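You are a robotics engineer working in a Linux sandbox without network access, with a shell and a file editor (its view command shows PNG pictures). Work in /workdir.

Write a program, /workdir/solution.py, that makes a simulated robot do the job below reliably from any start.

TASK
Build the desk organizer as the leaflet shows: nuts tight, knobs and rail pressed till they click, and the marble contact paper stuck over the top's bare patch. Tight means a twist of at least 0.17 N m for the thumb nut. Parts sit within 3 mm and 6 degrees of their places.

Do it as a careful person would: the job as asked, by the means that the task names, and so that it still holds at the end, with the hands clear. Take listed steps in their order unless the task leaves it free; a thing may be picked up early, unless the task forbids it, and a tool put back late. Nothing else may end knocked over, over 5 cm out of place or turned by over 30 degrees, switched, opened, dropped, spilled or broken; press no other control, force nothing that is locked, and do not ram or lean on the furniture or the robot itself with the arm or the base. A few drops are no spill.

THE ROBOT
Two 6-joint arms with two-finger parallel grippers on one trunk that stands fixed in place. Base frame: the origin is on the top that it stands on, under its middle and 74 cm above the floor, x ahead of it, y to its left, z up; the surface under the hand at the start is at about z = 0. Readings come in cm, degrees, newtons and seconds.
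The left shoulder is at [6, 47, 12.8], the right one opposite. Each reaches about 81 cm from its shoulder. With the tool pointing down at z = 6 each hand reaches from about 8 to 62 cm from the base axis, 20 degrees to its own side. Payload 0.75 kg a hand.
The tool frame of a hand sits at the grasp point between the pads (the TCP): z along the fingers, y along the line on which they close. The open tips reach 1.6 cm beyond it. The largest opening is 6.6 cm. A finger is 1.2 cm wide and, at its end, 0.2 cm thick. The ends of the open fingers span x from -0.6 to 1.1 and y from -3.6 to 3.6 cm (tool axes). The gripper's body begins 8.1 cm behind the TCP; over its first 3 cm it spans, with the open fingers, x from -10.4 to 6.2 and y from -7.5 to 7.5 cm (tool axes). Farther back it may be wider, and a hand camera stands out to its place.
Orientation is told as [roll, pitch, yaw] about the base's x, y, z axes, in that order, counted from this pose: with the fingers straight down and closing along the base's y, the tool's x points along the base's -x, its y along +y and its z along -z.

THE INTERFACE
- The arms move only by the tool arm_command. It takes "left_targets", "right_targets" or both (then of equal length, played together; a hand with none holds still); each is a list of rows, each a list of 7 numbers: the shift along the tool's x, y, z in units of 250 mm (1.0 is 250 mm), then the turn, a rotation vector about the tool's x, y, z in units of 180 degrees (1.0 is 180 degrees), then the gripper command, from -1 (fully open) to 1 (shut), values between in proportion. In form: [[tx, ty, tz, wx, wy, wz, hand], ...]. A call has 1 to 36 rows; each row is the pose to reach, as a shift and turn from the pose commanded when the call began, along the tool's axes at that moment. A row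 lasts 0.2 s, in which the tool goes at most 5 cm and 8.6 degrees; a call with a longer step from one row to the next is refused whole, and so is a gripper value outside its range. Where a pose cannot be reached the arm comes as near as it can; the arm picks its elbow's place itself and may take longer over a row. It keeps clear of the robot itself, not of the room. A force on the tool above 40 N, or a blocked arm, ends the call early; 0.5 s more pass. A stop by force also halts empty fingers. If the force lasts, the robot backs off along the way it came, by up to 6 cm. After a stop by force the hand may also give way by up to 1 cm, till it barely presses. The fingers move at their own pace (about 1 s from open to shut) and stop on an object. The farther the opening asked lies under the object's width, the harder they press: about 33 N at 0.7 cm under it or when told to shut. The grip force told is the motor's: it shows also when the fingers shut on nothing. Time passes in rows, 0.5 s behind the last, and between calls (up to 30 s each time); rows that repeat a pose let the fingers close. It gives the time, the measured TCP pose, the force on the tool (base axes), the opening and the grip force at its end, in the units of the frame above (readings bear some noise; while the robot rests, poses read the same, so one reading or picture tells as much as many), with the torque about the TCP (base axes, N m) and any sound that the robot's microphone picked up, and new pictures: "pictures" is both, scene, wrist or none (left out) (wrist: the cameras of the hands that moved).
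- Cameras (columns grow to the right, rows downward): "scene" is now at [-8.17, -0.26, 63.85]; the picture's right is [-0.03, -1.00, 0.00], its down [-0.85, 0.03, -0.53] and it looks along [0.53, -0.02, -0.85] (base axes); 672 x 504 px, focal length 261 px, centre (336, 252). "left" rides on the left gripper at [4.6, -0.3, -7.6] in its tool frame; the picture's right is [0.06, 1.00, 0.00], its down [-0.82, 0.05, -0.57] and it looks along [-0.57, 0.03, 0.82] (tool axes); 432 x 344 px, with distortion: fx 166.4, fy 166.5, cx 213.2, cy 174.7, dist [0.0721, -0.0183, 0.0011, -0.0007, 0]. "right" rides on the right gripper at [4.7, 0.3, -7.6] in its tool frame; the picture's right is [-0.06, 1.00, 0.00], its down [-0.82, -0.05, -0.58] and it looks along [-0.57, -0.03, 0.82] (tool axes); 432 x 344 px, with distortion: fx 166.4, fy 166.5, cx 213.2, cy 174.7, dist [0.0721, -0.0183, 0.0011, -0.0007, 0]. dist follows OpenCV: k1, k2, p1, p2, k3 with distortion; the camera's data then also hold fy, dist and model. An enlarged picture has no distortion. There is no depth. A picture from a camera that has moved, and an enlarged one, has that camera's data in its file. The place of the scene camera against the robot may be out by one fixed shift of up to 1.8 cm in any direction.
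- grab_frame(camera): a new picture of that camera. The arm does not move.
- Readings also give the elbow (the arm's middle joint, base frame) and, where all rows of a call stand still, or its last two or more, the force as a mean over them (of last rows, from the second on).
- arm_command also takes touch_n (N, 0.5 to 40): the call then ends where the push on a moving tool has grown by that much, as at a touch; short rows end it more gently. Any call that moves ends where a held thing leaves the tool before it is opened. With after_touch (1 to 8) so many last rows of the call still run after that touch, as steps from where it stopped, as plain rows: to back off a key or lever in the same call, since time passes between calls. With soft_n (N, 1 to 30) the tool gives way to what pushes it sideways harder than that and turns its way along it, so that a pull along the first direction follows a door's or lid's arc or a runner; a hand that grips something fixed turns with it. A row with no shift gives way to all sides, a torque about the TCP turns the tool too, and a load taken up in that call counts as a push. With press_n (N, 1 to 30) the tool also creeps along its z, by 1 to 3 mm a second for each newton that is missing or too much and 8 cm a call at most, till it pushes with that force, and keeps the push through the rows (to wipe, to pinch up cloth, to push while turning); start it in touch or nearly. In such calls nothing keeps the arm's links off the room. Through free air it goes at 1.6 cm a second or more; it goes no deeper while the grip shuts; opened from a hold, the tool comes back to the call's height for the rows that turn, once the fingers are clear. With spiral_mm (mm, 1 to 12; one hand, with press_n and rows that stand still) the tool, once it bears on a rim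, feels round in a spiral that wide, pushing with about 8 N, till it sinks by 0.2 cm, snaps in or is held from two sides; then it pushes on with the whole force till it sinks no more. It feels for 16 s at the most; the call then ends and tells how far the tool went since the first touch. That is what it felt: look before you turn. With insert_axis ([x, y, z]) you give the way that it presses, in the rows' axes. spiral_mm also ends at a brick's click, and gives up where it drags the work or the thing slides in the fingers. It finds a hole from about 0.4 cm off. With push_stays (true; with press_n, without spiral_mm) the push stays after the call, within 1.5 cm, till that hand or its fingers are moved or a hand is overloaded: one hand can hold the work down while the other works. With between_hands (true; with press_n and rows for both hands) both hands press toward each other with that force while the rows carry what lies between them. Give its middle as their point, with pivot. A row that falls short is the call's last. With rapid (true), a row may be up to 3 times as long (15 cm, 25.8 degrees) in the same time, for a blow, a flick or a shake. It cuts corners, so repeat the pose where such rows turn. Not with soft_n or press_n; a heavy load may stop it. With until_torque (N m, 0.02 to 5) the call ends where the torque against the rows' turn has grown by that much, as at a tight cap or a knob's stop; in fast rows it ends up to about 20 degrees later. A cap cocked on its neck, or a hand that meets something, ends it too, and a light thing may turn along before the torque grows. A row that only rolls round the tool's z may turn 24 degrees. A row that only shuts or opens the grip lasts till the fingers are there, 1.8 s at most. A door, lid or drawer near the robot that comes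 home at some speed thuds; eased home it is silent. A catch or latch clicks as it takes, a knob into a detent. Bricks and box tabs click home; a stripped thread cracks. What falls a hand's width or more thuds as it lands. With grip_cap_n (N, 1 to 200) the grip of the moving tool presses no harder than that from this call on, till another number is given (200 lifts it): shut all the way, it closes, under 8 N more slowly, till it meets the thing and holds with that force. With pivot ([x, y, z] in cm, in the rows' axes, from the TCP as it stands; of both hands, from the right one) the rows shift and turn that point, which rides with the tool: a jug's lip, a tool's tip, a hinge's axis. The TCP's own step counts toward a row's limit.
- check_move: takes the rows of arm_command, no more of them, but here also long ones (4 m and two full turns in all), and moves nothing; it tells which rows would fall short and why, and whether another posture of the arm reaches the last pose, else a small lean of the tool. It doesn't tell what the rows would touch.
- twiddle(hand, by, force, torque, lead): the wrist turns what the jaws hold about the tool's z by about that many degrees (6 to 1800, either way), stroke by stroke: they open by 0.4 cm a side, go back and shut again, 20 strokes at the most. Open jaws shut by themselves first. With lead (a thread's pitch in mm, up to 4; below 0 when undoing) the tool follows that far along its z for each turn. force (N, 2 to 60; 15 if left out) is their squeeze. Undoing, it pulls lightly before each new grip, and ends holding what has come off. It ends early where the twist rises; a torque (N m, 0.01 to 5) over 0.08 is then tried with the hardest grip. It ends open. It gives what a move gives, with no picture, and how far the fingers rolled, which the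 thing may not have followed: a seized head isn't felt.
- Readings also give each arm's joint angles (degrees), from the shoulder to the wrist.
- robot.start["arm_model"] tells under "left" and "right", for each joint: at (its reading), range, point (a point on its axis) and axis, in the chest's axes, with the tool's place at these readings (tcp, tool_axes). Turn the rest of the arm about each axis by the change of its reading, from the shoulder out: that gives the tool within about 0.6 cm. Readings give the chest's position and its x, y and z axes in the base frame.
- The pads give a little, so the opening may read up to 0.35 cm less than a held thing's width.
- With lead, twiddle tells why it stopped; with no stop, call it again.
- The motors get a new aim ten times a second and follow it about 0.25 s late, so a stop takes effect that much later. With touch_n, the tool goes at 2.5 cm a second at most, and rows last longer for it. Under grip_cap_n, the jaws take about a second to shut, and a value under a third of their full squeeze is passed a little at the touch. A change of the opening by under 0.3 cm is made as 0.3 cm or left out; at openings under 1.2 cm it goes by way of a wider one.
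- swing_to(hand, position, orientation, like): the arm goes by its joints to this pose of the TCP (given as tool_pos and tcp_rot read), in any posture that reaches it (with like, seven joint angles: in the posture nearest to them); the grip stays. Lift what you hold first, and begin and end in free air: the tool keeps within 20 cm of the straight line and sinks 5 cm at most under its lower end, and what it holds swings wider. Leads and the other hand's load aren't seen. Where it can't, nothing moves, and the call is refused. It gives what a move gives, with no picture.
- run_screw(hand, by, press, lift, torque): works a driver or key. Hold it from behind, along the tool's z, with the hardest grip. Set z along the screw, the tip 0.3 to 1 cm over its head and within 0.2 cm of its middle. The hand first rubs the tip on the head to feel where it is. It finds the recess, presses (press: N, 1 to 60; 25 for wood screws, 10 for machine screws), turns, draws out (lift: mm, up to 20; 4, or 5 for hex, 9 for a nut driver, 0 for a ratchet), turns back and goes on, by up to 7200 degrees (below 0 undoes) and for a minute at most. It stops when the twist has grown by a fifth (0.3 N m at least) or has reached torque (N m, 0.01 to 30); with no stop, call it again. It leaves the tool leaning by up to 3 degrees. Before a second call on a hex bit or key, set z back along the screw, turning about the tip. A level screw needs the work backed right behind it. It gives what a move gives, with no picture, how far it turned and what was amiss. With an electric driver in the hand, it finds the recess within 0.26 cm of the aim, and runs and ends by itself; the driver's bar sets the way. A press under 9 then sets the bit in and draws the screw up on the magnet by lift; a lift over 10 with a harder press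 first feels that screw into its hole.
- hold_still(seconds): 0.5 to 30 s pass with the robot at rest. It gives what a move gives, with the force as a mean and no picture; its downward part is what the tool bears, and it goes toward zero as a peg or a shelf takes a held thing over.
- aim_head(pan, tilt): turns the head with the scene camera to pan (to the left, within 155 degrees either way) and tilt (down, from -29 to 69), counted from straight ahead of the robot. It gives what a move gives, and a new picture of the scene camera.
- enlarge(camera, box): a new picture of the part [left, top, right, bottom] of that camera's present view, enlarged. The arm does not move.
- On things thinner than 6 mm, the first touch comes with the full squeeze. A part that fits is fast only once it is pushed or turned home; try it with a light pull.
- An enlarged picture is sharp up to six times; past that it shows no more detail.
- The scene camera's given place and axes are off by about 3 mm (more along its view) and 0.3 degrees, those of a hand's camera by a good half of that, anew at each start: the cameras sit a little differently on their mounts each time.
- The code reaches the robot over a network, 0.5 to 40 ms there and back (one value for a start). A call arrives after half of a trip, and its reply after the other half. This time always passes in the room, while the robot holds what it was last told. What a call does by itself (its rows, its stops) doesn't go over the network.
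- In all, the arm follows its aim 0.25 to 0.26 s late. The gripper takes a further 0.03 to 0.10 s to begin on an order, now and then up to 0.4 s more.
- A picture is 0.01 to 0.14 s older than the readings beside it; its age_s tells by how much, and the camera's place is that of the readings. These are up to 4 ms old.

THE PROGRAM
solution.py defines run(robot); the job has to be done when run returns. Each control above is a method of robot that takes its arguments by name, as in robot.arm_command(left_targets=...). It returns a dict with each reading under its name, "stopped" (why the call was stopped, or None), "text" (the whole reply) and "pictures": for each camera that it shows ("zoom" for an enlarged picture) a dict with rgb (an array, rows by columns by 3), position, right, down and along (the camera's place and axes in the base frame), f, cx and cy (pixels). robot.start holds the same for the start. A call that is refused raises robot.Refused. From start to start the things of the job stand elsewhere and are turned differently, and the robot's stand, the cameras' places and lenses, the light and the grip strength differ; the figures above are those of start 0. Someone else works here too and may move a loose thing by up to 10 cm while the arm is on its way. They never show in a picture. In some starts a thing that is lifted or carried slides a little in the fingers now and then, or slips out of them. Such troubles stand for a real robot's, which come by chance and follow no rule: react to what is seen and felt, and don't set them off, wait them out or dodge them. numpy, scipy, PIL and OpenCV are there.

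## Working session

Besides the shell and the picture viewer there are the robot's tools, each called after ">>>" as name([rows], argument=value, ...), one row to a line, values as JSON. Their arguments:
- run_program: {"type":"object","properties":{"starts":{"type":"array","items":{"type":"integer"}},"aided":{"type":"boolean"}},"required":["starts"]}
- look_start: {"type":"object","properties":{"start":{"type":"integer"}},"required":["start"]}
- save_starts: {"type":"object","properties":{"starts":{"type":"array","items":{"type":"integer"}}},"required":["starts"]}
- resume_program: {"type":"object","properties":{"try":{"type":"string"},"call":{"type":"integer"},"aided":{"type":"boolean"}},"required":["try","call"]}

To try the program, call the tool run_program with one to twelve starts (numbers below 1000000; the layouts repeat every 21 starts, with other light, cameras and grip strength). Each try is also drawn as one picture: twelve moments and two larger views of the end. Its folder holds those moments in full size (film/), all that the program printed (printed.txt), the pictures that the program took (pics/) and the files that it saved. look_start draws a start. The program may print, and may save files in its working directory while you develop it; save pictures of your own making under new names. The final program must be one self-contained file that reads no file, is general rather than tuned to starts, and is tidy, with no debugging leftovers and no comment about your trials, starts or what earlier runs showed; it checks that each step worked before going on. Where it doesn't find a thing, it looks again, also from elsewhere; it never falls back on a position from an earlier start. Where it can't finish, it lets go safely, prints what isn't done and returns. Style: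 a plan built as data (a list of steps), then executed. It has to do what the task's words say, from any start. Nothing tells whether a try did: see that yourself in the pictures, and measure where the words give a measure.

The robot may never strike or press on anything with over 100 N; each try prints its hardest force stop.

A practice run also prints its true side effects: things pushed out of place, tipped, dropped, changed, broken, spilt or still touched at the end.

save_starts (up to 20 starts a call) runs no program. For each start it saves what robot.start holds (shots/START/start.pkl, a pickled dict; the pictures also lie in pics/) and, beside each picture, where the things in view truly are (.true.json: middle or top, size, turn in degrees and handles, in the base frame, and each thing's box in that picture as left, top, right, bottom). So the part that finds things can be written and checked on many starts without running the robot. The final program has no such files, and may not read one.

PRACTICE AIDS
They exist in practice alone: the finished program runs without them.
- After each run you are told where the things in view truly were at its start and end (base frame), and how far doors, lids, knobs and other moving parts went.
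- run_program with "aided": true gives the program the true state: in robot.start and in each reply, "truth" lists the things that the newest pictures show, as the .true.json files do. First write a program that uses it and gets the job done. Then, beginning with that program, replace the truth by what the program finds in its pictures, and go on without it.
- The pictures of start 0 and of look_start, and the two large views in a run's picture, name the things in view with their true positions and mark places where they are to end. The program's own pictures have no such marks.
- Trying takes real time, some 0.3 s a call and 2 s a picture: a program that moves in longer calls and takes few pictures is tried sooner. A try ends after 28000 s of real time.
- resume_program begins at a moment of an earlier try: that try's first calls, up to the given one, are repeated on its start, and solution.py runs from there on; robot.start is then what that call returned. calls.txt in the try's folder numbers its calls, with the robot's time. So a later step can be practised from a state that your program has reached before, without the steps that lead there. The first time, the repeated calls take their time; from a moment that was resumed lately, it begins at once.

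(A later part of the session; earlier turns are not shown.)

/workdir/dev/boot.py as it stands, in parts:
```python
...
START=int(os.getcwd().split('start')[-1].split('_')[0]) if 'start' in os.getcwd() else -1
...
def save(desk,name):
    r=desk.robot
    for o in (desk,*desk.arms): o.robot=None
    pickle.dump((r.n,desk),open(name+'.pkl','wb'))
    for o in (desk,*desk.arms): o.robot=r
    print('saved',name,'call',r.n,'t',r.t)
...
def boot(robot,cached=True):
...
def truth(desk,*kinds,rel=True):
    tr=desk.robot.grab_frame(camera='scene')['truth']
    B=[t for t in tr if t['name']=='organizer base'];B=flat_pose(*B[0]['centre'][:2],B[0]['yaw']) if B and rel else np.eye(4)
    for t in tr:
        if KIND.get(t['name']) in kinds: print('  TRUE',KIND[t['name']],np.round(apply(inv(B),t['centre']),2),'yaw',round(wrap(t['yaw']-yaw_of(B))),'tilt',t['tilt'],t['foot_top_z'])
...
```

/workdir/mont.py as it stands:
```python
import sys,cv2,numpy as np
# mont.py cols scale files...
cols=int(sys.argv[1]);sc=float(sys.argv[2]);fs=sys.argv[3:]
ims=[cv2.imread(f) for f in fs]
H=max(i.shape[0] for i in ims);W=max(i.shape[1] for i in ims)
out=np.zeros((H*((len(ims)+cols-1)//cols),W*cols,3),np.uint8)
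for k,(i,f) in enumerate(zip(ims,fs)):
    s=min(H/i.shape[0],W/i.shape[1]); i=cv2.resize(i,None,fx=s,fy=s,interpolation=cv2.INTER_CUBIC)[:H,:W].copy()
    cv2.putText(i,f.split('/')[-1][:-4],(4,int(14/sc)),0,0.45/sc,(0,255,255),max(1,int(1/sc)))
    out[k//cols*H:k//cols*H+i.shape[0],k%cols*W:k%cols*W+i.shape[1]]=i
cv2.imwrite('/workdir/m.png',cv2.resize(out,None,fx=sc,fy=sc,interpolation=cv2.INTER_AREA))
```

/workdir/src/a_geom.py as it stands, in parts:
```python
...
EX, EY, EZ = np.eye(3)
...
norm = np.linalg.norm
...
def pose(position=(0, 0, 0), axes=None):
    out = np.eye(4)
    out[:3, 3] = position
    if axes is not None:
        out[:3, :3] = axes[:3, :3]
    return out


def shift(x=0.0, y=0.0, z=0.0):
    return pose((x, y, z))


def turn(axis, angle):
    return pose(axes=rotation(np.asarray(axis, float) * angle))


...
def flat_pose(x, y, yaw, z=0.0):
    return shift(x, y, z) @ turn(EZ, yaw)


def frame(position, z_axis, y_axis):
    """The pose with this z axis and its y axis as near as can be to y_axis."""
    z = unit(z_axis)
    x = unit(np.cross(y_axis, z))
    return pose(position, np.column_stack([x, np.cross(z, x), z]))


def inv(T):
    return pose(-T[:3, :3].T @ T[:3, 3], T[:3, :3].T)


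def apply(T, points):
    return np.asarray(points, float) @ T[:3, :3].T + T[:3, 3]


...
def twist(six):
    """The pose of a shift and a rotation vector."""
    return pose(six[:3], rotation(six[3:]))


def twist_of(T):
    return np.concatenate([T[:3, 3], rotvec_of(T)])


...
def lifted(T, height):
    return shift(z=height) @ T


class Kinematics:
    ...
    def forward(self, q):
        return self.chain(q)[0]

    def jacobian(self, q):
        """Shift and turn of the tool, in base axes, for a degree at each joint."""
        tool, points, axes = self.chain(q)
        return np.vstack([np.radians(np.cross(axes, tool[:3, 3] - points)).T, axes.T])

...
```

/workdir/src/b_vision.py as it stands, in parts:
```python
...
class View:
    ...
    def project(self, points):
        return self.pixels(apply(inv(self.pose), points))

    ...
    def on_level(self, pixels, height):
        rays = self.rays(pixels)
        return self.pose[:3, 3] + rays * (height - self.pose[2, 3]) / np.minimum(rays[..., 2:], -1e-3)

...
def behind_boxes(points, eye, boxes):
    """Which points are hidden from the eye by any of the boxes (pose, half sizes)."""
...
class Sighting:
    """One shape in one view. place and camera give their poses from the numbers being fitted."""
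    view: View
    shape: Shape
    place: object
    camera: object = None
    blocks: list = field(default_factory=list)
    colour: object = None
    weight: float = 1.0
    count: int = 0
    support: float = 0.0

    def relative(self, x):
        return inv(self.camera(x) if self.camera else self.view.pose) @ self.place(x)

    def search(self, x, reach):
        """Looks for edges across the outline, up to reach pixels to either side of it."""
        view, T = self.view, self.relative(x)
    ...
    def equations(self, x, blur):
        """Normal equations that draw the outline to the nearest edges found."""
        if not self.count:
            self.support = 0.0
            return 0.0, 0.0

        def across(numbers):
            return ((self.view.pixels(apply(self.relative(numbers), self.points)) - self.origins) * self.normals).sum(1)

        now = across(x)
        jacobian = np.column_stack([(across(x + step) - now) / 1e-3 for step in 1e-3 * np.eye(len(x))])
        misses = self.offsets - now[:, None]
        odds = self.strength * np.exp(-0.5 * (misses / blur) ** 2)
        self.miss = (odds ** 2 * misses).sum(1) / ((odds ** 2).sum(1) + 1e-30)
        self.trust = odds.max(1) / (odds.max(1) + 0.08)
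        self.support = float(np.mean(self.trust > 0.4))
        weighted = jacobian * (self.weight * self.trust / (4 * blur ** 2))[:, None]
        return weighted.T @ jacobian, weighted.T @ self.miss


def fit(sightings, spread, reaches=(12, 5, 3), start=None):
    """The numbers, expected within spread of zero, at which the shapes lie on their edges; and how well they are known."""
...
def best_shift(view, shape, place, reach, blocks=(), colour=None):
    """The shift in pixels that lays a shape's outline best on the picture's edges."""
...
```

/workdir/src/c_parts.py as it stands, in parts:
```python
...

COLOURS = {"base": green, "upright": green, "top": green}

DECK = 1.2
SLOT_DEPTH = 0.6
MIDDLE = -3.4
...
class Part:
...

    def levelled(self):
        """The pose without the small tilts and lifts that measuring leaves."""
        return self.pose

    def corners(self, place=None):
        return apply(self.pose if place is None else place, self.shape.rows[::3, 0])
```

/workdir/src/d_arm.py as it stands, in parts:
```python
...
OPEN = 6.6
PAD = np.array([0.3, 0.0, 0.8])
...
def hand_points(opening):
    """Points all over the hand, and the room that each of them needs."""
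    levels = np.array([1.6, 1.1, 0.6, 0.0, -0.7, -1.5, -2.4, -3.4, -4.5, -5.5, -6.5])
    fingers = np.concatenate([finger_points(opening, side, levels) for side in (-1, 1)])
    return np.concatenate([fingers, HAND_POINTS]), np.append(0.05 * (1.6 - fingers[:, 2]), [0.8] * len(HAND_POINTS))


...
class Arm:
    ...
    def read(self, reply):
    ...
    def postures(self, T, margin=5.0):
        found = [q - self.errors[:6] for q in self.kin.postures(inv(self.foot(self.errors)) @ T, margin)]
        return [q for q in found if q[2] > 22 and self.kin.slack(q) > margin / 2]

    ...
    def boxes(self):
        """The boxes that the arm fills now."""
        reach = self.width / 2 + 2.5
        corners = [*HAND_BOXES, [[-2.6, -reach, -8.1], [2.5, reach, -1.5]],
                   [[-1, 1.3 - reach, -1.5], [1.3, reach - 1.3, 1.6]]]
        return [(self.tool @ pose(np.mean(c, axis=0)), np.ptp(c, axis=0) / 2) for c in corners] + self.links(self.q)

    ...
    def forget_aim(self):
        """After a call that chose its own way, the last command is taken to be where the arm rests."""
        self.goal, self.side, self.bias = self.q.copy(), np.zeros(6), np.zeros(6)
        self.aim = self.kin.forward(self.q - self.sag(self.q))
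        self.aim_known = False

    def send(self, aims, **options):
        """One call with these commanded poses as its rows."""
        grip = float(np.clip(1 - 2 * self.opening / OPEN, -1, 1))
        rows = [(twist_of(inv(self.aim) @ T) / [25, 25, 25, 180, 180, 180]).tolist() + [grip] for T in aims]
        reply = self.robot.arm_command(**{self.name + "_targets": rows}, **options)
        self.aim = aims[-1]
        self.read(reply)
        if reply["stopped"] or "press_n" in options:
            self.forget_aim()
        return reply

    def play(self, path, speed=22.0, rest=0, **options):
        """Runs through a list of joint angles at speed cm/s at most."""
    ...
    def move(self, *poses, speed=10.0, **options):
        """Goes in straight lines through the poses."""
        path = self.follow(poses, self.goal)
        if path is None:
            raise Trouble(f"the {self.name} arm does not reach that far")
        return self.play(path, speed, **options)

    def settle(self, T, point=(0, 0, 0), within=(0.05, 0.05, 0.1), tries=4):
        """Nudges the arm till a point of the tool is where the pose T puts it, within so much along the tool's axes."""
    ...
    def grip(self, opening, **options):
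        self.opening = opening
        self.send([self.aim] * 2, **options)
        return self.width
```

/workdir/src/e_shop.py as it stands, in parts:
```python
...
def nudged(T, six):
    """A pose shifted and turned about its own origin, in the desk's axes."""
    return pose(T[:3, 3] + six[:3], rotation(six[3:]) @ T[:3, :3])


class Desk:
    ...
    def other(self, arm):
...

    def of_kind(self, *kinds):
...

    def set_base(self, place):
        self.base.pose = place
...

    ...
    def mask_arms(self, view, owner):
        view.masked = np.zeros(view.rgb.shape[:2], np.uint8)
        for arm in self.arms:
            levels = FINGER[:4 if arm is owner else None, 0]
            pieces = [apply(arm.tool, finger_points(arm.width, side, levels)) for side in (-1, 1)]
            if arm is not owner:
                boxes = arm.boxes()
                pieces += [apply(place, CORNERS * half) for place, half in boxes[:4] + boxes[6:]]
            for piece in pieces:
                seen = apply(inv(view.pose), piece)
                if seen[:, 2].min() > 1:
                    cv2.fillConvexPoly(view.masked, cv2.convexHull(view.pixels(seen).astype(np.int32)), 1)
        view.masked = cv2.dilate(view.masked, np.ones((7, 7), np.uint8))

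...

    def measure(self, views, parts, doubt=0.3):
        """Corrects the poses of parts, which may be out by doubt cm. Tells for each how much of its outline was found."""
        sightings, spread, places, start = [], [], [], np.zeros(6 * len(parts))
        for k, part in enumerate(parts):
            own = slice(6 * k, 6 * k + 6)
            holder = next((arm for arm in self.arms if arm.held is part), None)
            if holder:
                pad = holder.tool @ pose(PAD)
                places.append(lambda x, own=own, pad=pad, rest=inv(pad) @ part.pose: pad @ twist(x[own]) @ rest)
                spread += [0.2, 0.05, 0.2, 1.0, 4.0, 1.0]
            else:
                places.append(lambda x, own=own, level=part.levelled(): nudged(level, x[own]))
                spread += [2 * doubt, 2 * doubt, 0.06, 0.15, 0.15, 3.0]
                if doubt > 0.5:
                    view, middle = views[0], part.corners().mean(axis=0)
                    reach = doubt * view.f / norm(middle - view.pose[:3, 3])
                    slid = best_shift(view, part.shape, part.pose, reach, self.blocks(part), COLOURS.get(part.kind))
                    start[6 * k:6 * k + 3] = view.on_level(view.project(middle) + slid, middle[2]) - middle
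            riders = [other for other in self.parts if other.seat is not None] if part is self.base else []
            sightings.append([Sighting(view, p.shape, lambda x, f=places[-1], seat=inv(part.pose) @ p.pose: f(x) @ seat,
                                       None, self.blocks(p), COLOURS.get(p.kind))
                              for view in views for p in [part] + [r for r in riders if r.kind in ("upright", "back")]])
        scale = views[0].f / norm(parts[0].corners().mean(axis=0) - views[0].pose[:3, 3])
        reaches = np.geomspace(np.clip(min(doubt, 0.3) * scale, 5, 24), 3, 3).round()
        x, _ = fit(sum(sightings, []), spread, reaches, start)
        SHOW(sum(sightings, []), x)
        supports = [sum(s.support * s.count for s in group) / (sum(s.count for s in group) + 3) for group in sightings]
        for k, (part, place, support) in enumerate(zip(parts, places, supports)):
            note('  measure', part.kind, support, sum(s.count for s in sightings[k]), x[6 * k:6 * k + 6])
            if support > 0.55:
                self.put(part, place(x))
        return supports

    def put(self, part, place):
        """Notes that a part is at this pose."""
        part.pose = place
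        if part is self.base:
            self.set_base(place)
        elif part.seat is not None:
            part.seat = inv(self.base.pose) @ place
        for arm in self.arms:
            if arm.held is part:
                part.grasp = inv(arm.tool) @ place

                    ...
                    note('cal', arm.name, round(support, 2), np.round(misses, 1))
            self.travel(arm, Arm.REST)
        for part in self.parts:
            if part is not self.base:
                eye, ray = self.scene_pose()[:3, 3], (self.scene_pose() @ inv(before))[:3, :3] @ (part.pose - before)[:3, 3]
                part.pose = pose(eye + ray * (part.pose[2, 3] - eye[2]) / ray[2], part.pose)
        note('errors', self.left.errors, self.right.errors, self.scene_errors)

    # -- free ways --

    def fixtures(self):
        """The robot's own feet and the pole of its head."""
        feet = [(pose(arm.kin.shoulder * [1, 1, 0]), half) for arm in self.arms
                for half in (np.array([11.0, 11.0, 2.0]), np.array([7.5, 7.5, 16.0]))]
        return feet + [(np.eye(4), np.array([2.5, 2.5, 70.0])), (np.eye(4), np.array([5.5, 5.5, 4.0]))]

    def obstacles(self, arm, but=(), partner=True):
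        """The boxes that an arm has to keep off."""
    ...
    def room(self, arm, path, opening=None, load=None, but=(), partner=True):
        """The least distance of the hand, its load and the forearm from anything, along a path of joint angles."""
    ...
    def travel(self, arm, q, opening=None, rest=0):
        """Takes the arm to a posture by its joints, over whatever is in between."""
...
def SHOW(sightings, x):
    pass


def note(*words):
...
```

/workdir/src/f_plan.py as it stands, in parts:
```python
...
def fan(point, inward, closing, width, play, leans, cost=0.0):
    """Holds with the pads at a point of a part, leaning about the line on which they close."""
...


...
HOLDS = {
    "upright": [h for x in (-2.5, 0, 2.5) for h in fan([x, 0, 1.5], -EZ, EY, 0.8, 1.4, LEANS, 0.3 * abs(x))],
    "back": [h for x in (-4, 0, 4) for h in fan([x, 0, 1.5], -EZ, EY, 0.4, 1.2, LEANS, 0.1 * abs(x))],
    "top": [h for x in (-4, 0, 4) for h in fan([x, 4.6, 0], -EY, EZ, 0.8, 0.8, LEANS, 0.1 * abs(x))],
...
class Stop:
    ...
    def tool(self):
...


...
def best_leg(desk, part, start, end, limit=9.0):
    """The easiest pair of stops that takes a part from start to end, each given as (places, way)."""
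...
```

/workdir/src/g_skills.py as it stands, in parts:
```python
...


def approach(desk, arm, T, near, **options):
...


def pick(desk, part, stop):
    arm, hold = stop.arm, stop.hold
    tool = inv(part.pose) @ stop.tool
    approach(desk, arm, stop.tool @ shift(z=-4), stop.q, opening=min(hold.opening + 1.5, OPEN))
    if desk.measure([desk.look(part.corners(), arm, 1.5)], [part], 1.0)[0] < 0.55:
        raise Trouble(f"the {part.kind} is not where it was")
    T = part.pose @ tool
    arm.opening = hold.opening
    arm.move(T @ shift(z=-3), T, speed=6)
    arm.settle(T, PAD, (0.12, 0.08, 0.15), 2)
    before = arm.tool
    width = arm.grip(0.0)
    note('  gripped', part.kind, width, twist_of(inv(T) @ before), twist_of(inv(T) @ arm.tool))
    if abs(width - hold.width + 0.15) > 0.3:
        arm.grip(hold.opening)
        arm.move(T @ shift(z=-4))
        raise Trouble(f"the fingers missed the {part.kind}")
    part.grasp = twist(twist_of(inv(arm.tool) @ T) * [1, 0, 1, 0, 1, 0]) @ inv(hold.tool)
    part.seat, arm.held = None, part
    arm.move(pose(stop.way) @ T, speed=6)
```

>>> run_program(starts=[0,13], aided=true)

```text
start 0: the program crashed; ended at 73 s after 63 calls; force stops 0; side effects: none; picture: runs/008_start0/film.png
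truly, at the start (base frame, cm): organizer base middle [32.0, 0.7, 4.2], turned -87.0 degrees; short upright middle [27.4, 40.1, 3.6], turned -81.0 degrees; short upright middle [29.4, 27.7, 3.6], turned -81.0 degrees; short upright middle [32.9, 34.6, 3.6], turned -81.0 degrees; back panel middle [37.5, 35.4, 3.6], turned -81.0 degrees; top panel middle [42.0, 36.1, 6.6], turned -81.0 degrees; little drawer middle [48.3, -28.7, 4.9], turned 103.0 degrees; little drawer middle [32.0, -45.2, 4.9], turned -179.0 degrees; tall cup middle [16.0, -27.1, 4.5], turned -104.0 degrees; short cup middle [8.9, -7.8, 2.3], turned -84.0 degrees; marble contact paper middle [35.8, -26.8, 6.0], turned -98.0 degrees; thumb nut middle [22.2, -8.1, 1.1], turned 173.0 degrees; thumb nut middle [63.0, -26.9, 1.1], turned 103.0 degrees; drawer knob middle [53.0, 30.0, 1.3], turned 25.0 degrees; drawer knob middle [19.3, 10.4, 1.3], turned 72.0 degrees; brass rail middle [49.3, -5.3, 2.1], turned 46.0 degrees
truly, at the end (base frame, cm): organizer base middle [32.0, 0.7, 4.2], turned -87.0 degrees; short upright middle [31.9, -4.0, 4.1], turned -177.0 degrees; short upright middle [32.7, 4.0, 4.4], turned 4.0 degrees; short upright middle [31.1, 12.0, 4.1], turned -177.0 degrees; back panel middle [37.5, 35.4, 3.6], turned -81.0 degrees; top panel middle [42.0, 36.1, 6.6], turned -81.0 degrees; little drawer middle [48.3, -28.7, 4.9], turned 103.0 degrees; little drawer middle [32.0, -45.2, 4.9], turned -179.0 degrees; tall cup middle [16.0, -27.1, 4.5], turned -104.0 degrees; short cup middle [8.9, -7.8, 2.3], turned -84.0 degrees; marble contact paper middle [35.8, -26.8, 6.0], turned -98.0 degrees; thumb nut middle [22.2, -8.1, 1.1], turned 173.0 degrees; thumb nut middle [63.0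, -26.9, 1.1], turned 103.0 degrees; drawer knob middle [53.0, 30.0, 1.3], turned 25.0 degrees; drawer knob middle [19.3, 10.4, 1.3], turned 72.0 degrees; brass rail middle [49.3, -5.3, 2.1], turned 46.0 degrees
.   -0.01]
  gripped upright 0.68 [ 0.04 -0.06 -0.07  0.16  0.1  -0.02] [ 0.01 -0.01  0.06  0.05 -0.   -0.02]
  measure base 0.81 306 [ 0.04 -0.04  0.    0.31  0.   -0.06]
  measure upright 0.45 41 [-0.   -0.02  0.22 -0.15 -2.41  0.74]
  measure base 0.63 221 [ 0.04 -0.04  0.01  0.04 -0.02 -0.06]
  measure upright 0.62 39 [ 0.08 -0.    0.07 -0.01 -1.16  0.85]
  above [-0.06  0.04  0.97  0.25 -0.16  0.29]
  down [ 0.03  0.1   0.87  0.65 -0.15  0.3 ]
  pressed [ 0.02  0.12  0.87  0.75 -0.14  0.21] None
  measure base 0.61 190 [-0.05 -0.06  0.06 -0.01 -0.03 -0.12]
  measure upright 0.63 38 [ 0.08 -0.01  0.06 -0.08 -0.57 -0.44]
  seen [0.04 0.07 0.74 0.64 0.39 0.76]
  TRUE upright [ 4.69 -0.35  4.1 ] yaw -90 tilt 4 [1.0, 7.2]
  TRUE upright [-3.26  0.87  4.4 ] yaw 91 tilt 0 [1.6, 7.2]
  TRUE upright [-33.81   2.67   3.6 ] yaw 6 tilt 0 [0.8, 6.4]
leg left 0.75 0.04 0.22 [ 28.47   0.17 123.09  -0.41  57.77 -51.3 ] [  57.41   18.12   97.91   -0.64   65.25 -118.55] 0.12
  measure upright 0.91 30 [ 0.25 -0.07  0.    0.    0.   -0.23]
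  gripped upright 0.68 [ 0.06  0.07 -0.05  0.    0.19  0.07] [ 0.1  -0.01  0.07 -0.    0.09  0.17]
  measure base 0.68 204 [ 0.    0.06 -0.02  0.06 -0.01 -0.01]
  measure upright 0.87 27 [ 0.08  0.01  0.19  0.09 -2.51 -0.1 ]
  measure base 0.55 89 [ 0.12  0.02 -0.01 -0.09  0.06 -0.23]
  measure upright 0.9 28 [-0.07  0.02  0.15  0.21 -4.5   0.26]
  above [-0.01  0.03  0.83  0.15  0.25  0.29]
  down [ 0.01 -0.03  0.23 -0.34 -0.17  0.04]
  pressed [ 0.1  -0.07  0.18 -0.44 -0.37  0.03] None
  measure base 0.6 88 [ 0.01  0.02 -0.05 -0.12  0.06  0.13]
  measure upright 0.91 29 [ 0.   -0.01 -0.08 -0.03  2.35 -0.23]
  seen [ 0.17 -0.08  0.43 -0.37 -2.79  0.14]
  TRUE upright [ 4.69 -0.35  4.1 ] yaw -90 tilt 4 [1.0, 7.2]
  TRUE upright [-3.26  0.87  4.4 ] yaw 91 tilt 0 [1.6, 7.2]
  TRUE upright [-11.33  -0.31   4.1 ] yaw -90 tilt 4 [1.0, 7.2]
Traceback (most recent call last):
  File "solution.py", line 34, in run
    ins(desk,desk.of_kind('back')[0],flat_pose(MIDDLE,4.9,0,DECK-SLOT_DEPTH+2.8),START==13)
    ~~~^^^^^^^^^^^^^^^^^^^^^^^^^^^^^^^^^^^^^^^^^^^^^^^^^^^^^^^^^^^^^^^^^^^^^^^^^^^^^^^^^^^^
  File "solution.py", line 6, in ins
    take,leave=leg;arm=take.arm
    ^^^^^^^^^^
TypeError: cannot unpack non-iterable NoneType object

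start 13: the program crashed; ended at 107 s after 57 calls; force stops 0; side effects: none; picture: runs/008_start13/film.png
truly, at the start (base frame, cm): organizer base middle [28.0, 1.7, 4.2], turned -90.0 degrees; short upright middle [32.2, 39.8, 3.6], turned -98.0 degrees; short upright middle [30.5, 27.3, 3.6], turned -98.0 degrees; short upright middle [35.9, 32.9, 3.6], turned -98.0 degrees; back panel middle [40.5, 32.3, 3.6], turned -98.0 degrees; top panel middle [45.0, 31.7, 6.6], turned -98.0 degrees; little drawer middle [37.7, -43.3, 4.9], turned 107.0 degrees; little drawer middle [57.5, -21.6, 4.9], turned -156.0 degrees; tall cup middle [18.9, -28.2, 4.5], turned -131.0 degrees; short cup middle [23.2, -45.0, 2.3], turned 3.0 degrees; marble contact paper middle [39.4, -28.7, 6.0], turned -81.0 degrees; thumb nut middle [27.4, -17.7, 1.1], turned -162.0 degrees; thumb nut middle [21.1, -35.9, 1.1], turned 21.0 degrees; drawer knob middle [44.6, -9.1, 1.3], turned -157.0 degrees; drawer knob middle [43.2, -13.7, 1.3], turned 177.0 degrees; brass rail middle [46.8, 0.6, 2.1], turned -115.0 degrees
truly, at the end (base frame, cm): organizer base middle [27.9, 1.4, 4.2], turned -90.0 degrees; short upright middle [27.6, 4.8, 3.8], turned 0.0 degrees; short upright middle [27.5, -3.2, 3.8], turned -180.0 degrees; short upright middle [27.5, 12.8, 3.8], turned -180.0 degrees; back panel middle [40.5, 32.3, 3.6], turned -98.0 degrees; top panel middle [45.0, 31.7, 6.6], turned -98.0 degrees; little drawer middle [37.7, -43.3, 4.9], turned 107.0 degrees; little drawer middle [57.5, -21.6, 4.9], turned -156.0 degrees; tall cup middle [18.9, -28.2, 4.5], turned -131.0 degrees; short cup middle [23.2, -45.0, 2.3], turned 3.0 degrees; marble contact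 paper middle [39.4, -28.7, 6.0], turned -81.0 degrees; thumb nut middle [27.4, -17.7, 1.1], turned -162.0 degrees; thumb nut middle [21.1, -35.9, 1.1], turned 21.0 degrees; drawer knob middle [44.6, -9.1, 1.3], turned -157.0 degrees; drawer knob middle [43.2, -13.7, 1.3], turned 177.0 degrees; brass rail middle [46.8, 0.6, 2.1], turned -115.0 degrees
pright 0.67 [-0.03  0.02  0.02  0.09  0.2   0.14] [-0.02 -0.01  0.09  0.19 -0.1  -0.26]
  measure base 0.85 365 [ 0.    0.    0.   -0.04 -0.01 -0.03]
  measure upright 0.59 41 [-0.04 -0.01  0.36 -0.12 -4.18  0.34]
  measure base 0.75 248 [ 0.03  0.03 -0.    0.03  0.02  0.07]
  measure upright 0.68 37 [ 0.11 -0.01  0.1  -0.08 -1.3   0.37]
  above [ 0.02  0.08  1.   -0.15  0.03  0.23]
  pressed [ 0.34  0.15  0.35 -0.54 -0.07 -0.79] stopped in row 2 (left hand): it sank and bears again, or is held from two sides; the commanded pose is now the measured one
  measure base 0.69 222 [-0.02 -0.03 -0.03 -0.03  0.01 -0.02]
  measure upright 0.79 36 [-0.1   0.    0.16  0.05 -0.64 -0.34]
  seen [ 0.22  0.13  0.2  -0.56  0.58 -0.42]
  TRUE upright [-3.4 -0.4  3.8] yaw 90 tilt 0 [1.0, 6.6]
  TRUE upright [ 4.6 -0.5  3.8] yaw -90 tilt 0 [1.0, 6.6]
  TRUE upright [-31.5   7.9   3.6] yaw -8 tilt 0 [0.8, 6.4]
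leg left 0.75 0.08 0.23 [ 29.85   4.87 117.13  -0.83  56.59 -69.3 ] [  62.02   13.18  105.92   -0.76   59.52 -119.26] 0.12
  measure upright 0.94 59 [-0.43  0.13 -0.02  0.   -0.    0.15]
  gripped upright 0.67 [ 0.03  0.06 -0.04 -0.23 -0.06  0.15] [ 0.06 -0.05  0.07  0.06  0.05  0.15]
  measure base 0.9 266 [ 0.01  0.01 -0.02  0.17 -0.01  0.08]
  measure upright 0.91 31 [ 0.06 -0.    0.18 -0.03 -2.38 -0.13]
  measure base 0.72 129 [ 0.02 -0.01 -0.    0.05 -0.01 -0.16]
  measure upright 0.91 31 [-0.07  0.03  0.14  0.22 -4.42  0.13]
  above [-0.01 -0.03  0.82 -0.06  0.29 -0.02]
  pressed [ 0.17 -0.14 -0.   -0.94 -1.14  0.2 ] None
  measure base 0.75 129 [-0.04 -0.04 -0.01 -0.   -0.04  0.33]
  measure upright 0.89 34 [-0.11  0.   -0.08  0.06 -1.63 -0.17]
  seen [ 0.11 -0.1  -0.01 -0.9   0.53  0.02]
  TRUE upright [-3.4 -0.3  3.8] yaw 90 tilt 0 [1.0, 6.6]
  TRUE upright [ 4.6 -0.4  3.8] yaw -90 tilt 0 [1.0, 6.6]
  TRUE upright [-11.4  -0.4   3.8] yaw -90 tilt 0 [1.0, 6.6]
Traceback (most recent call last):
  File "solution.py", line 34, in run
    ins(desk,desk.of_kind('back')[0],flat_pose(MIDDLE,4.9,0,DECK-SLOT_DEPTH+2.8),START==13)
    ~~~^^^^^^^^^^^^^^^^^^^^^^^^^^^^^^^^^^^^^^^^^^^^^^^^^^^^^^^^^^^^^^^^^^^^^^^^^^^^^^^^^^^^
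  File "solution.py", line 6, in ins
    take,leave=leg;arm=take.arm
    ^^^^^^^^^^
TypeError: cannot unpack non-iterable NoneType object
```

```bash
cd /workdir; cat runs/008_start13/log.txt | grep -v enlarge | cut -c1-420 | head -40; head -34 runs/008_start13/printed.txt; python3 mont.py 3 0.69 runs/008_start13/fits/00[1-6].jpg runs/008_start13/fits/01[0-2].jpg
```

```text
1 t2.4 swing_to {'hand': 'left', 'position': [26.1, 54.3, 34.6], 'orientation': [0.0, -3.8, 20.0], 'like': [-20.0, -25.0, 0.0, 92.0, 0.0, 110.0, 0.0]}  
2 t4.2 swing_to {'hand': 'right', 'position': [26.1, -54.3, 34.6], 'orientation': [0.0, -3.8, -20.0], 'like': [-20.0, -25.0, 0.0, 92.0, 0.0, 110.0, 0.0]}  
3 t5.3 aim_head {'pan': 0, 'tilt': 55}  
4 t9.5 arm_command {'left_targets': 17}  left joints allow a turn about the tool's z of: [110.0, -230.0]
6 t11.0 arm_command {'left_targets': 4}  left joints allow a turn about the tool's z of: [110.0, -230.0]
7 t12.3 arm_command {'left_targets': 2}  left joints allow a turn about the tool's z of: [110.0, -230.0]
8 t13.5 arm_command {'left_targets': 3}  left joints allow a turn about the tool's z of: [110.0, -230.0]
9 t16.7 arm_command {'left_targets': 13}  left joints allow a turn about the tool's z of: [60.0, -280.0]
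11 t18.0 arm_command {'left_targets': 3}  left joints allow a turn about the tool's z of: [60.0, -280.0]
13 t18.8 arm_command {'left_targets': 1}  left joints allow a turn about the tool's z of: [60.0, -280.0]
14 t19.8 arm_command {'left_targets': 2}  left joints allow a turn about the tool's z of: [60.0, -280.0]
15 t20.7 arm_command {'left_targets': 2}  left joints allow a turn about the tool's z of: [60.0, -280.0]
16 t21.7 arm_command {'left_targets': 2}  left joints allow a turn about the tool's z of: [60.0, -280.0]
17 t39.6 arm_command {'left_targets': 2, 'press_n': 10, 'spiral_mm': 3, 'insert_axis': [-0.1, -0.0, 1.0]}  left joints allow a turn about the tool's z of: [60.0, -280.0] | the left tool went since the first touch: [0.32, 0.05, -0.49]
19 t40.9 arm_command {'left_targets': 2}  left joints allow a turn about the tool's z of: [60.0, -280.0]
20 t41.9 arm_command {'left_targets': 2}  left joints allow a turn about the tool's z of: [60.0, -280.0]
21 t41.9 grab_frame {'camera': 'scene'}  taken
22 t42.7 swing_to {'hand': 'left', 'position': [22.4, -3.6, 9.1], 'orientation': [2.9, 8.4, 176.8], 'like': [74.7, 35.4, 0.0, 66.9, -7.3, 74.1, -107.0]}  
23 t46.1 arm_command {'left_targets': 14}  left joints allow a turn about the tool's z of: [90.0, -250.0]
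25 t47.6 arm_command {'left_targets': 4}  left joints allow a turn about the tool's z of: [90.0, -250.0]
26 t49.0 arm_command {'left_targets': 2}  left joints allow a turn about the tool's z of: [90.0, -250.0]
27 t50.1 arm_command {'left_targets': 3}  left joints allow a turn about the tool's z of: [90.0, -250.0]
28 t54.1 arm_command {'left_targets': 17}  left joints allow a turn about the tool's z of: [230.0, -110.0]
30 t55.5 arm_command {'left_targets': 3}  left joints allow a turn about the tool's z of: [230.0, -110.0]
32 t56.5 arm_command {'left_targets': 1}  left joints allow a turn about the tool's z of: [230.0, -110.0]
33 t57.4 arm_command {'left_targets': 2}  left joints allow a turn about the tool's z of: [230.0, -110.0]
34 t58.4 arm_command {'left_targets': 2}  left joints allow a turn about the tool's z of: [230.0, -110.0]
35 t59.3 arm_command {'left_targets': 2}  left joints allow a turn about the tool's z of: [230.0, -110.0]
36 t60.3 arm_command {'left_targets': 2}  left joints allow a turn about the tool's z of: [230.0, -110.0]
37 t68.8 arm_command {'left_targets': 2, 'press_n': 10, 'spiral_mm': 3, 'insert_axis': [-0.1, -0.0, 1.0]} stopped in row 2 (left hand): it sank and bears again, or is held from two sides; the commanded pose is now the measured one left joints allow a turn about the tool's z of: [230.0, -110.0] | the left tool went since the first touch: [-0.32, -0.06, -0.63] | stopped in row 2 (left hand): it sank and bears again, or
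39 t70.1 arm_command {'left_targets': 2}  left joints allow a turn about the tool's z of: [230.0, -110.0]
40 t71.3 arm_command {'left_targets': 3}  left joints allow a turn about the tool's z of: [230.0, -110.0]
41 t71.3 grab_frame {'camera': 'scene'}  taken
42 t72.2 swing_to {'hand': 'left', 'position': [28.0, 3.9, 11.5], 'orientation': [-1.7, 3.8, -1.6], 'like': [61.2, 28.3, 0.0, 73.7, 4.1, 80.2, 59.0]}  
43 t75.8 arm_command {'left_targets': 15}  left joints allow a turn about the tool's z of: [100.0, -240.0]
45 t77.3 arm_command {'left_targets': 4}  left joints allow a turn about the tool's z of: [100.0, -240.0]
46 t78.6 arm_command {'left_targets': 2}  left joints allow a turn about the tool's z of: [100.0, -240.0]
47 t79.8 arm_command {'left_targets': 3}  left joints allow a turn about the tool's z of: [100.0, -240.0]
48 t83.1 arm_command {'left_targets': 14}  left joints allow a turn about the tool's z of: [50.0, -290.0]
50 t84.5 arm_command {'left_targets': 3}  left joints allow a turn about the tool's z of: [50.0, -290.0]
leg left 0.75 0.05 0.2 [ 43.11   3.14 119.41  -0.82  56.04 -56.05] [  69.55   39.91   61.45   -0.81   77.24 -111.62] 0.18
  measure upright 0.92 56 [-0.31  0.62 -0.03  0.   -0.    0.19]
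  gripped upright 0.67 [ 0.03 -0.02 -0.11 -0.25 -0.01  0.17] [ 0.08 -0.09  0.11  0.15  0.2   0.17]
  measure base 0.92 259 [-0.42 -0.16 -0.01  0.02  0.01 -0.04]
  measure upright 0.85 31 [-0.16 -0.01 -0.02 -0.09 -4.23 -0.09]
  measure base 0.92 174 [-0.   -0.02  0.02  0.01  0.02  0.05]
  measure upright 0.88 31 [-0.07  0.02  0.09  0.24 -2.98 -0.03]
  above [ 0.   -0.02  0.94 -0.24 -0.25 -0.25]
  pressed [ 0.42 -0.16  0.22 -2.82 -1.64 -0.1 ] None
  measure base 0.9 161 [-0.06 -0.27 -0.    0.01  0.   -0.13]
  measure upright 0.89 34 [-0.24  0.01 -0.01  0.11 -4.65 -0.29]
  seen [ 0.13  0.11  0.01 -2.74  3.01  0.21]
  TRUE upright [-38.4   4.2   3.6] yaw -8 tilt 0 [0.8, 6.4]
  TRUE upright [ 4.6 -0.5  3.8] yaw -90 tilt 0 [1.0, 6.6]
  TRUE upright [-31.5   7.9   3.6] yaw -8 tilt 0 [0.8, 6.4]
leg left 0.0 0.11 0.06 [ 16.02  -6.66 131.17  -0.83  54.07 -83.13] [63.34 27.82 82.6  -0.8  68.23 62.05] 0.05
  measure upright 0.86 68 [-0.39  0.15 -0.03  0.   -0.    0.17]
  gripped upright 0.67 [-0.03  0.02  0.02  0.09  0.2   0.14] [-0.02 -0.01  0.09  0.19 -0.1  -0.26]
  measure base 0.85 365 [ 0.    0.    0.   -0.04 -0.01 -0.03]
  measure upright 0.59 41 [-0.04 -0.01  0.36 -0.12 -4.18  0.34]
  measure base 0.75 248 [ 0.03  0.03 -0.    0.03  0.02  0.07]
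  measure upright 0.68 37 [ 0.11 -0.01  0.1  -0.08 -1.3   0.37]
  above [ 0.02  0.08  1.   -0.15  0.03  0.23]
  pressed [ 0.34  0.15  0.35 -0.54 -0.07 -0.79] stopped in row 2 (left hand): it sank and bears again, or is held from two sides; the commanded pose is now the measured one
  measure base 0.69 222 [-0.02 -0.03 -0.03 -0.03  0.01 -0.02]
  measure upright 0.79 36 [-0.1   0.    0.16  0.05 -0.64 -0.34]
  seen [ 0.22  0.13  0.2  -0.56  0.58 -0.42]
  TRUE upright [-3.4 -0.4  3.8] yaw 90 tilt 0 [1.0, 6.6]
  TRUE upright [ 4.6 -0.5  3.8] yaw -90 tilt 0 [1.0, 6.6]
  TRUE upright [-31.5   7.9   3.6] yaw -8 tilt 0 [0.8, 6.4]
leg left 0.75 0.08 0.23 [ 29.85   4.87 117.13  -0.83  56.59 -69.3 ] [  62.02   13.18  105.92   -0.76   59.52 -119.26] 0.12
  measure upright 0.94 59 [-0.43  0.13 -0.02  0.   -0.    0.15]
  gripped upright 0.67 [ 0.03  0.06 -0.04 -0.23 -0.06  0.15] [ 0.06 -0.05  0.07  0.06  0.05  0.15]
  measure base 0.9 266 [ 0.01  0.01 -0.02  0.17 -0.01  0.08]
```

View /workdir/m.png

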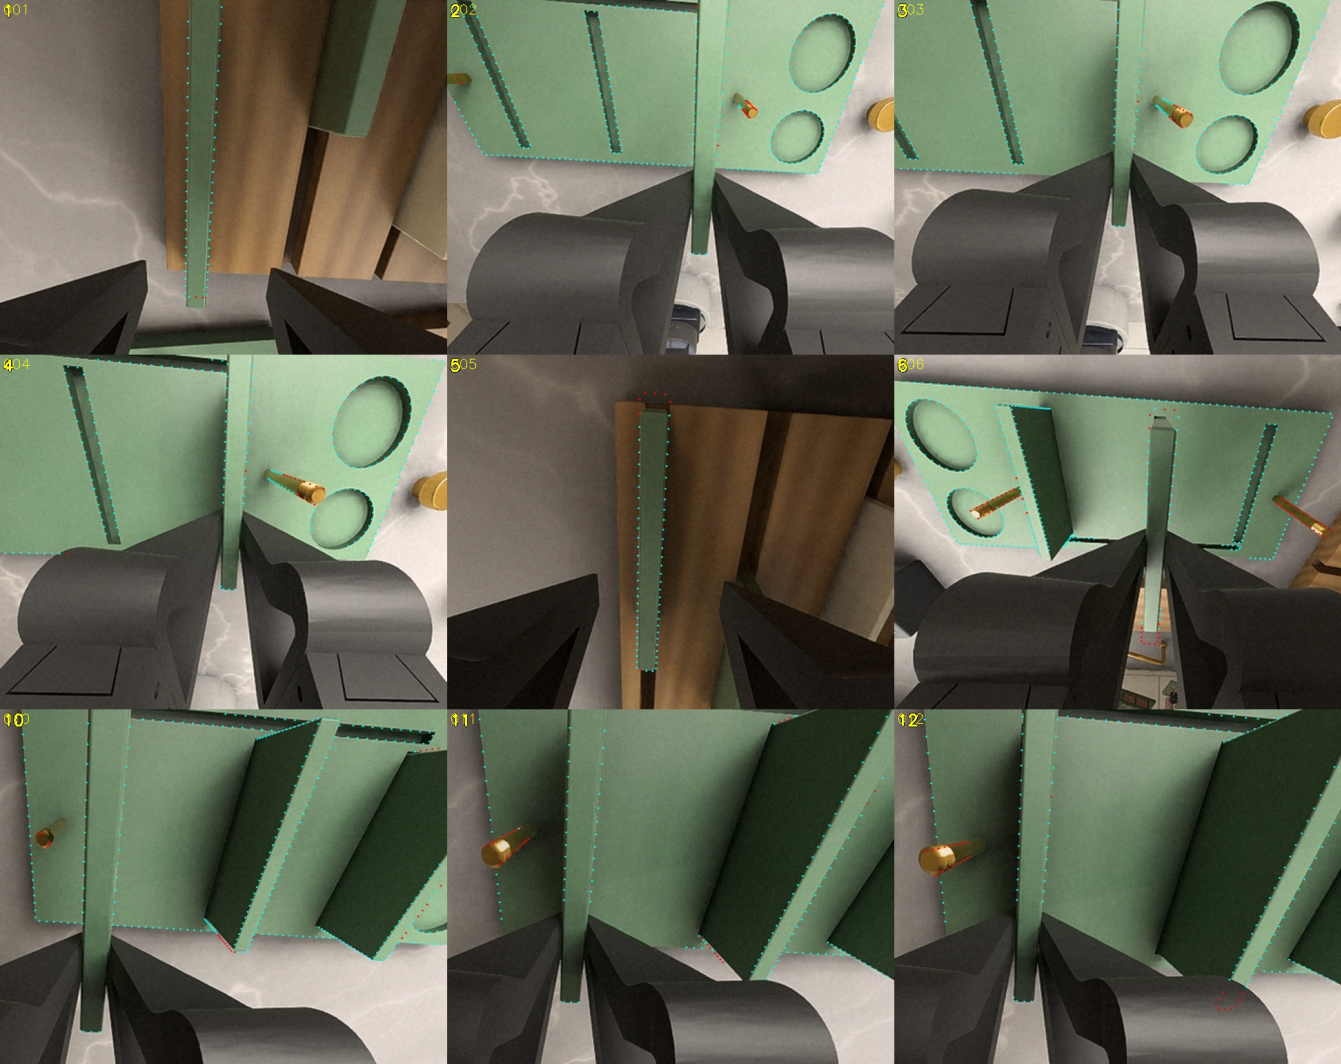

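```bash
cd /workdir; rm cache/*; python3 - <<'E'
p='src/c_parts.py'; s=open(p).read()
s=s.replace("DECK = 1.2","DECK = 1.6")
s=s.replace('''    def levelled(self):
        """The pose without the small tilts and lifts that measuring leaves."""
        return self.pose

''','')
s=s.replace('''COLOURS = {"base": green, "upright": green, "top": green}''','''COLOURS = {"upright": green}''')
open(p,'w').write(s)
p='src/d_arm.py'; s=open(p).read()
s=s.replace("0.05 * (1.6 - fingers[:, 2])","0.025 * (1.6 - fingers[:, 2])")
s=s.replace('''        if reply["stopped"] or "press_n" in options:
            self.forget_aim()
''','''        if reply["stopped"] or "press_n" in options:
            self.forget_aim()
        if "now the measured one" in (reply["stopped"] or ""):
            self.aim = self.kin.forward(self.q)
''')
open(p,'w').write(s)
p='src/b_vision.py'; s=open(p).read()
s=s.replace('''    weight: float = 1.0
''','''    own: list = None
''')
s=s.replace('''        jacobian = np.column_stack([(across(x + step) - now) / 1e-3 for step in 1e-3 * np.eye(len(x))])
''','''        jacobian = np.zeros((self.count, len(x)))
        for k in self.own or range(len(x)):
            jacobian[:, k] = (across(x + 1e-3 * (np.arange(len(x)) == k)) - now) / 1e-3
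''')
s=s.replace("(self.weight * self.trust / (4 * blur ** 2))","(self.trust / (4 * blur ** 2))")
open(p,'w').write(s)
p='src/e_shop.py'; s=open(p).read()
a=s.index("    def measure(self"); b=s.index("    def put(self")
s=s[:a]+'''    def measure(self, views, parts, doubt=0.3):
        """Corrects the poses of parts, which may be out by doubt cm. Tells for each how much of its outline was found."""
        places, spread, groups = [], [], []
        start = np.zeros(6 * (len(parts) + len(views)))
        for k, part in enumerate(parts):
            own = slice(6 * k, 6 * k + 6)
            holder = self.holder(part)
            if holder:
                pad = holder.tool @ pose(PAD)
                places.append(lambda x, own=own, pad=pad, rest=inv(pad) @ part.pose: pad @ twist(x[own]) @ rest)
                spread += [0.15, 0.04, 0.15, 0.7, 2.0, 0.7]
            else:
                places.append(lambda x, own=own, before=part.pose: nudged(before, x[own]))
                loose = part.seat is not None or part.kind in PANELS
                spread += [2 * doubt, 2 * doubt] + ([0.15, 1.5, 1.5] if loose else [0.02, 0.03, 0.03]) + [3.0]
            if doubt > 0.5 and not holder:
                view, middle = views[0], part.corners().mean(axis=0)
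                reach = doubt * view.f / norm(middle - view.pose[:3, 3])
                slid = best_shift(view, part.shape, part.pose, reach, self.blocks(part), COLOURS.get(part.kind))
                start[6 * k:6 * k + 3] = view.on_level(view.project(middle) + slid, middle[2]) - middle
            groups.append([])
            for n, view in enumerate(views, len(parts)):
                groups[-1].append(Sighting(view, part.shape, places[-1],
                                           lambda x, n=n, view=view: view.pose @ twist(x[6 * n:6 * n + 6]),
                                           self.blocks(part), COLOURS.get(part.kind),
                                           [*range(6 * k, 6 * k + 6), *range(6 * n, 6 * n + 6)]))
        for view in views:
            spread += [0.01] * 3 + [0.03] * 3 if view is views[0] else [0.07] * 3 + [0.15] * 3
        scale = views[0].f / norm(parts[0].corners().mean(axis=0) - views[0].pose[:3, 3])
        reaches = np.geomspace(np.clip(min(doubt, 0.3) * scale, 8, 24), 3, 3).round()
        x, _ = fit(sum(groups, []), spread, reaches, start)
        SHOW(sum(groups, []), x)
        supports = [sum(s.support * s.count for s in group) / (sum(s.count for s in group) + 3) for group in groups]
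        for k, (part, place, support) in enumerate(zip(parts, places, supports)):
            note('  measure', part.kind, support, [s.count for s in groups[k]], x[6 * k:6 * k + 6])
            if support > 0.55:
                self.put(part, place(x))
        note('     cams', x[6 * len(parts) + 6:])
        return supports

    def holder(self, part):
        return next((arm for arm in self.arms if arm.held is part), None)

'''+s[b:]
s=s.replace('''        for arm in self.arms:
            if arm.held is part:
                part.grasp = inv(arm.tool) @ place
''','''        elif self.holder(part):
            part.grasp = inv(self.holder(part).tool) @ place
''')
s=s.replace('''    # -- free ways --
''','''    def watch(self, arm, points, side, clear=3.0):
        """Brings a hand's camera to where it sees these points, if it can be from along the line side."""
        middle = points.mean(axis=0)
        distance = np.clip(2 * norm(points - middle, axis=1).max(), 23, 28)
        blocks = self.other(arm).boxes() + self.blocks(self.other(arm).held, margin=-0.1)
        options = []
        for heading, rise in itertools.product(range(0, 360, 20), (25, 40, 55)):
            outward = (turn(EZ, heading) @ turn(EY, -rise))[:3, 0]
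            cost = 4 * behind_boxes(points, middle + distance * outward, blocks).mean() - 3 * abs(outward @ side)
            for flip, far in itertools.product((1, -1), (1.0, 1.3)):
                camera = frame(middle + far * distance * outward, -outward, flip * np.cross(outward, EZ))
                T = camera @ turn(EY, 12) @ pose(-arm.mount[:3, 3])
                options += [(cost + far + abs(q[3]) / 90 + (q[4] < 15), q) for q in arm.postures(T, 8)]
        for _, q in sorted(options, key=lambda option: option[0])[:60]:
            if self.room(arm, [q], OPEN) > clear:
                self.travel(arm, q, OPEN, rest=1)
                return True
        return False

    # -- free ways --
''')
open(p,'w').write(s)
p='src/c_parts.py'; s=open(p).read()
s=s.replace("DECK = 1.6",'PANELS = ("upright", "back", "top")\nDECK = 1.6')
open(p,'w').write(s)
p='src/f_plan.py'; s=open(p).read()
s=s.replace("fan([x, 0, 1.5], -EZ, EY, 0.4, 1.2,","fan([x, 0, 1.8], -EZ, EY, 0.4, 0.9,")
s=s.replace("LEANS, 0.3 * abs(x))","LEANS, 0.5 * abs(x))")
open(p,'w').write(s)
p='src/g_skills.py'; s=open(p).read()
s=s.replace("desk.measure([desk.look(part.corners(), arm, 1.5)], [part], 1.0)","desk.measure([desk.look(part.corners(), eye, 1.5) for eye in (arm, None)], [part], 1.0)")
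s=s.replace("stop.tool @ shift(z=-4), stop.q","stop.tool @ shift(z=-5), stop.q")
open(p,'w').write(s)
E
cat > solution.py <<'E'
import sys;sys.path.insert(0,'/workdir/dev')
from boot import *
def ins(desk,part,seat,mode):
    t=time.process_time()
    leg=best_leg(desk,part,([part.pose],3*EZ),([desk.base.pose@seat],3*EZ))
    take,leave=leg;arm=take.arm;eye=desk.other(arm)
    note('leg',arm.name,take.hold.cost,take.cost,leave.cost,take.q,leave.q,time.process_time()-t)
    seat=inv(desk.base.pose)@leave.place
    pick(desk,part,take)
    goal=lambda h:lifted(desk.base.pose@seat,h)@inv(part.grasp)
    approach(desk,arm,goal(7),leave.q)
    arm.move(goal(2))
    pts=part.corners(desk.base.pose@seat)
    eyes=[arm,None]+[eye]*desk.watch(eye,pts,arm.tool[:3,1])
    look=lambda:desk.measure([desk.look(pts,e,4) for e in eyes],[desk.base,part])
    look()
    foot=apply(part.grasp,[0,0,-2.8])
    arm.move(goal(.85));arm.settle(goal(.85),foot,(.03,.03,.1))
    off=lambda:twist_of(inv(desk.base.pose@seat@shift(z=-2.8))@part.pose@shift(z=-2.8))
    note('  above',off())
    look()
    note('  above',off())
    ax=(arm.tool[:3,:3].T@-EZ).tolist()
    arm.move(goal(-.2),speed=2);note('  down',off())
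    look()
    note('  seen',off())
    if off()[2]>.12:
        r=arm.send([arm.aim]*2,press_n=8,spiral_mm=2,insert_axis=ax)
        note('  pressed',off(),r['stopped'],desk.robot.t)
        look()
        note('  seen',off())
    arm.grip(leave.hold.opening);arm.held=None;part.seat=seat;desk.set_base(desk.base.pose)
    arm.move(arm.tool@shift(z=-4))
    desk.travel(eye,Arm.REST)
def run(robot):
    desk=boot(robot)
    ups=sorted(desk.of_kind('upright'),key=lambda p:p.pose[0,3])
    for k,p in zip((-1,0,1),ups): ins(desk,p,flat_pose(MIDDLE+8*k,-.4,90,DECK-SLOT_DEPTH+2.8),START==13)
    ins(desk,desk.of_kind('back')[0],flat_pose(MIDDLE,4.9,0,DECK-SLOT_DEPTH+2.8),START==13)
    desk.travel(desk.left,Arm.REST)
    print('\n'*2000)
    truth(desk,'upright','back')
    save(desk,'walls');print(time.process_time())
E
```

```text
(no output)
```

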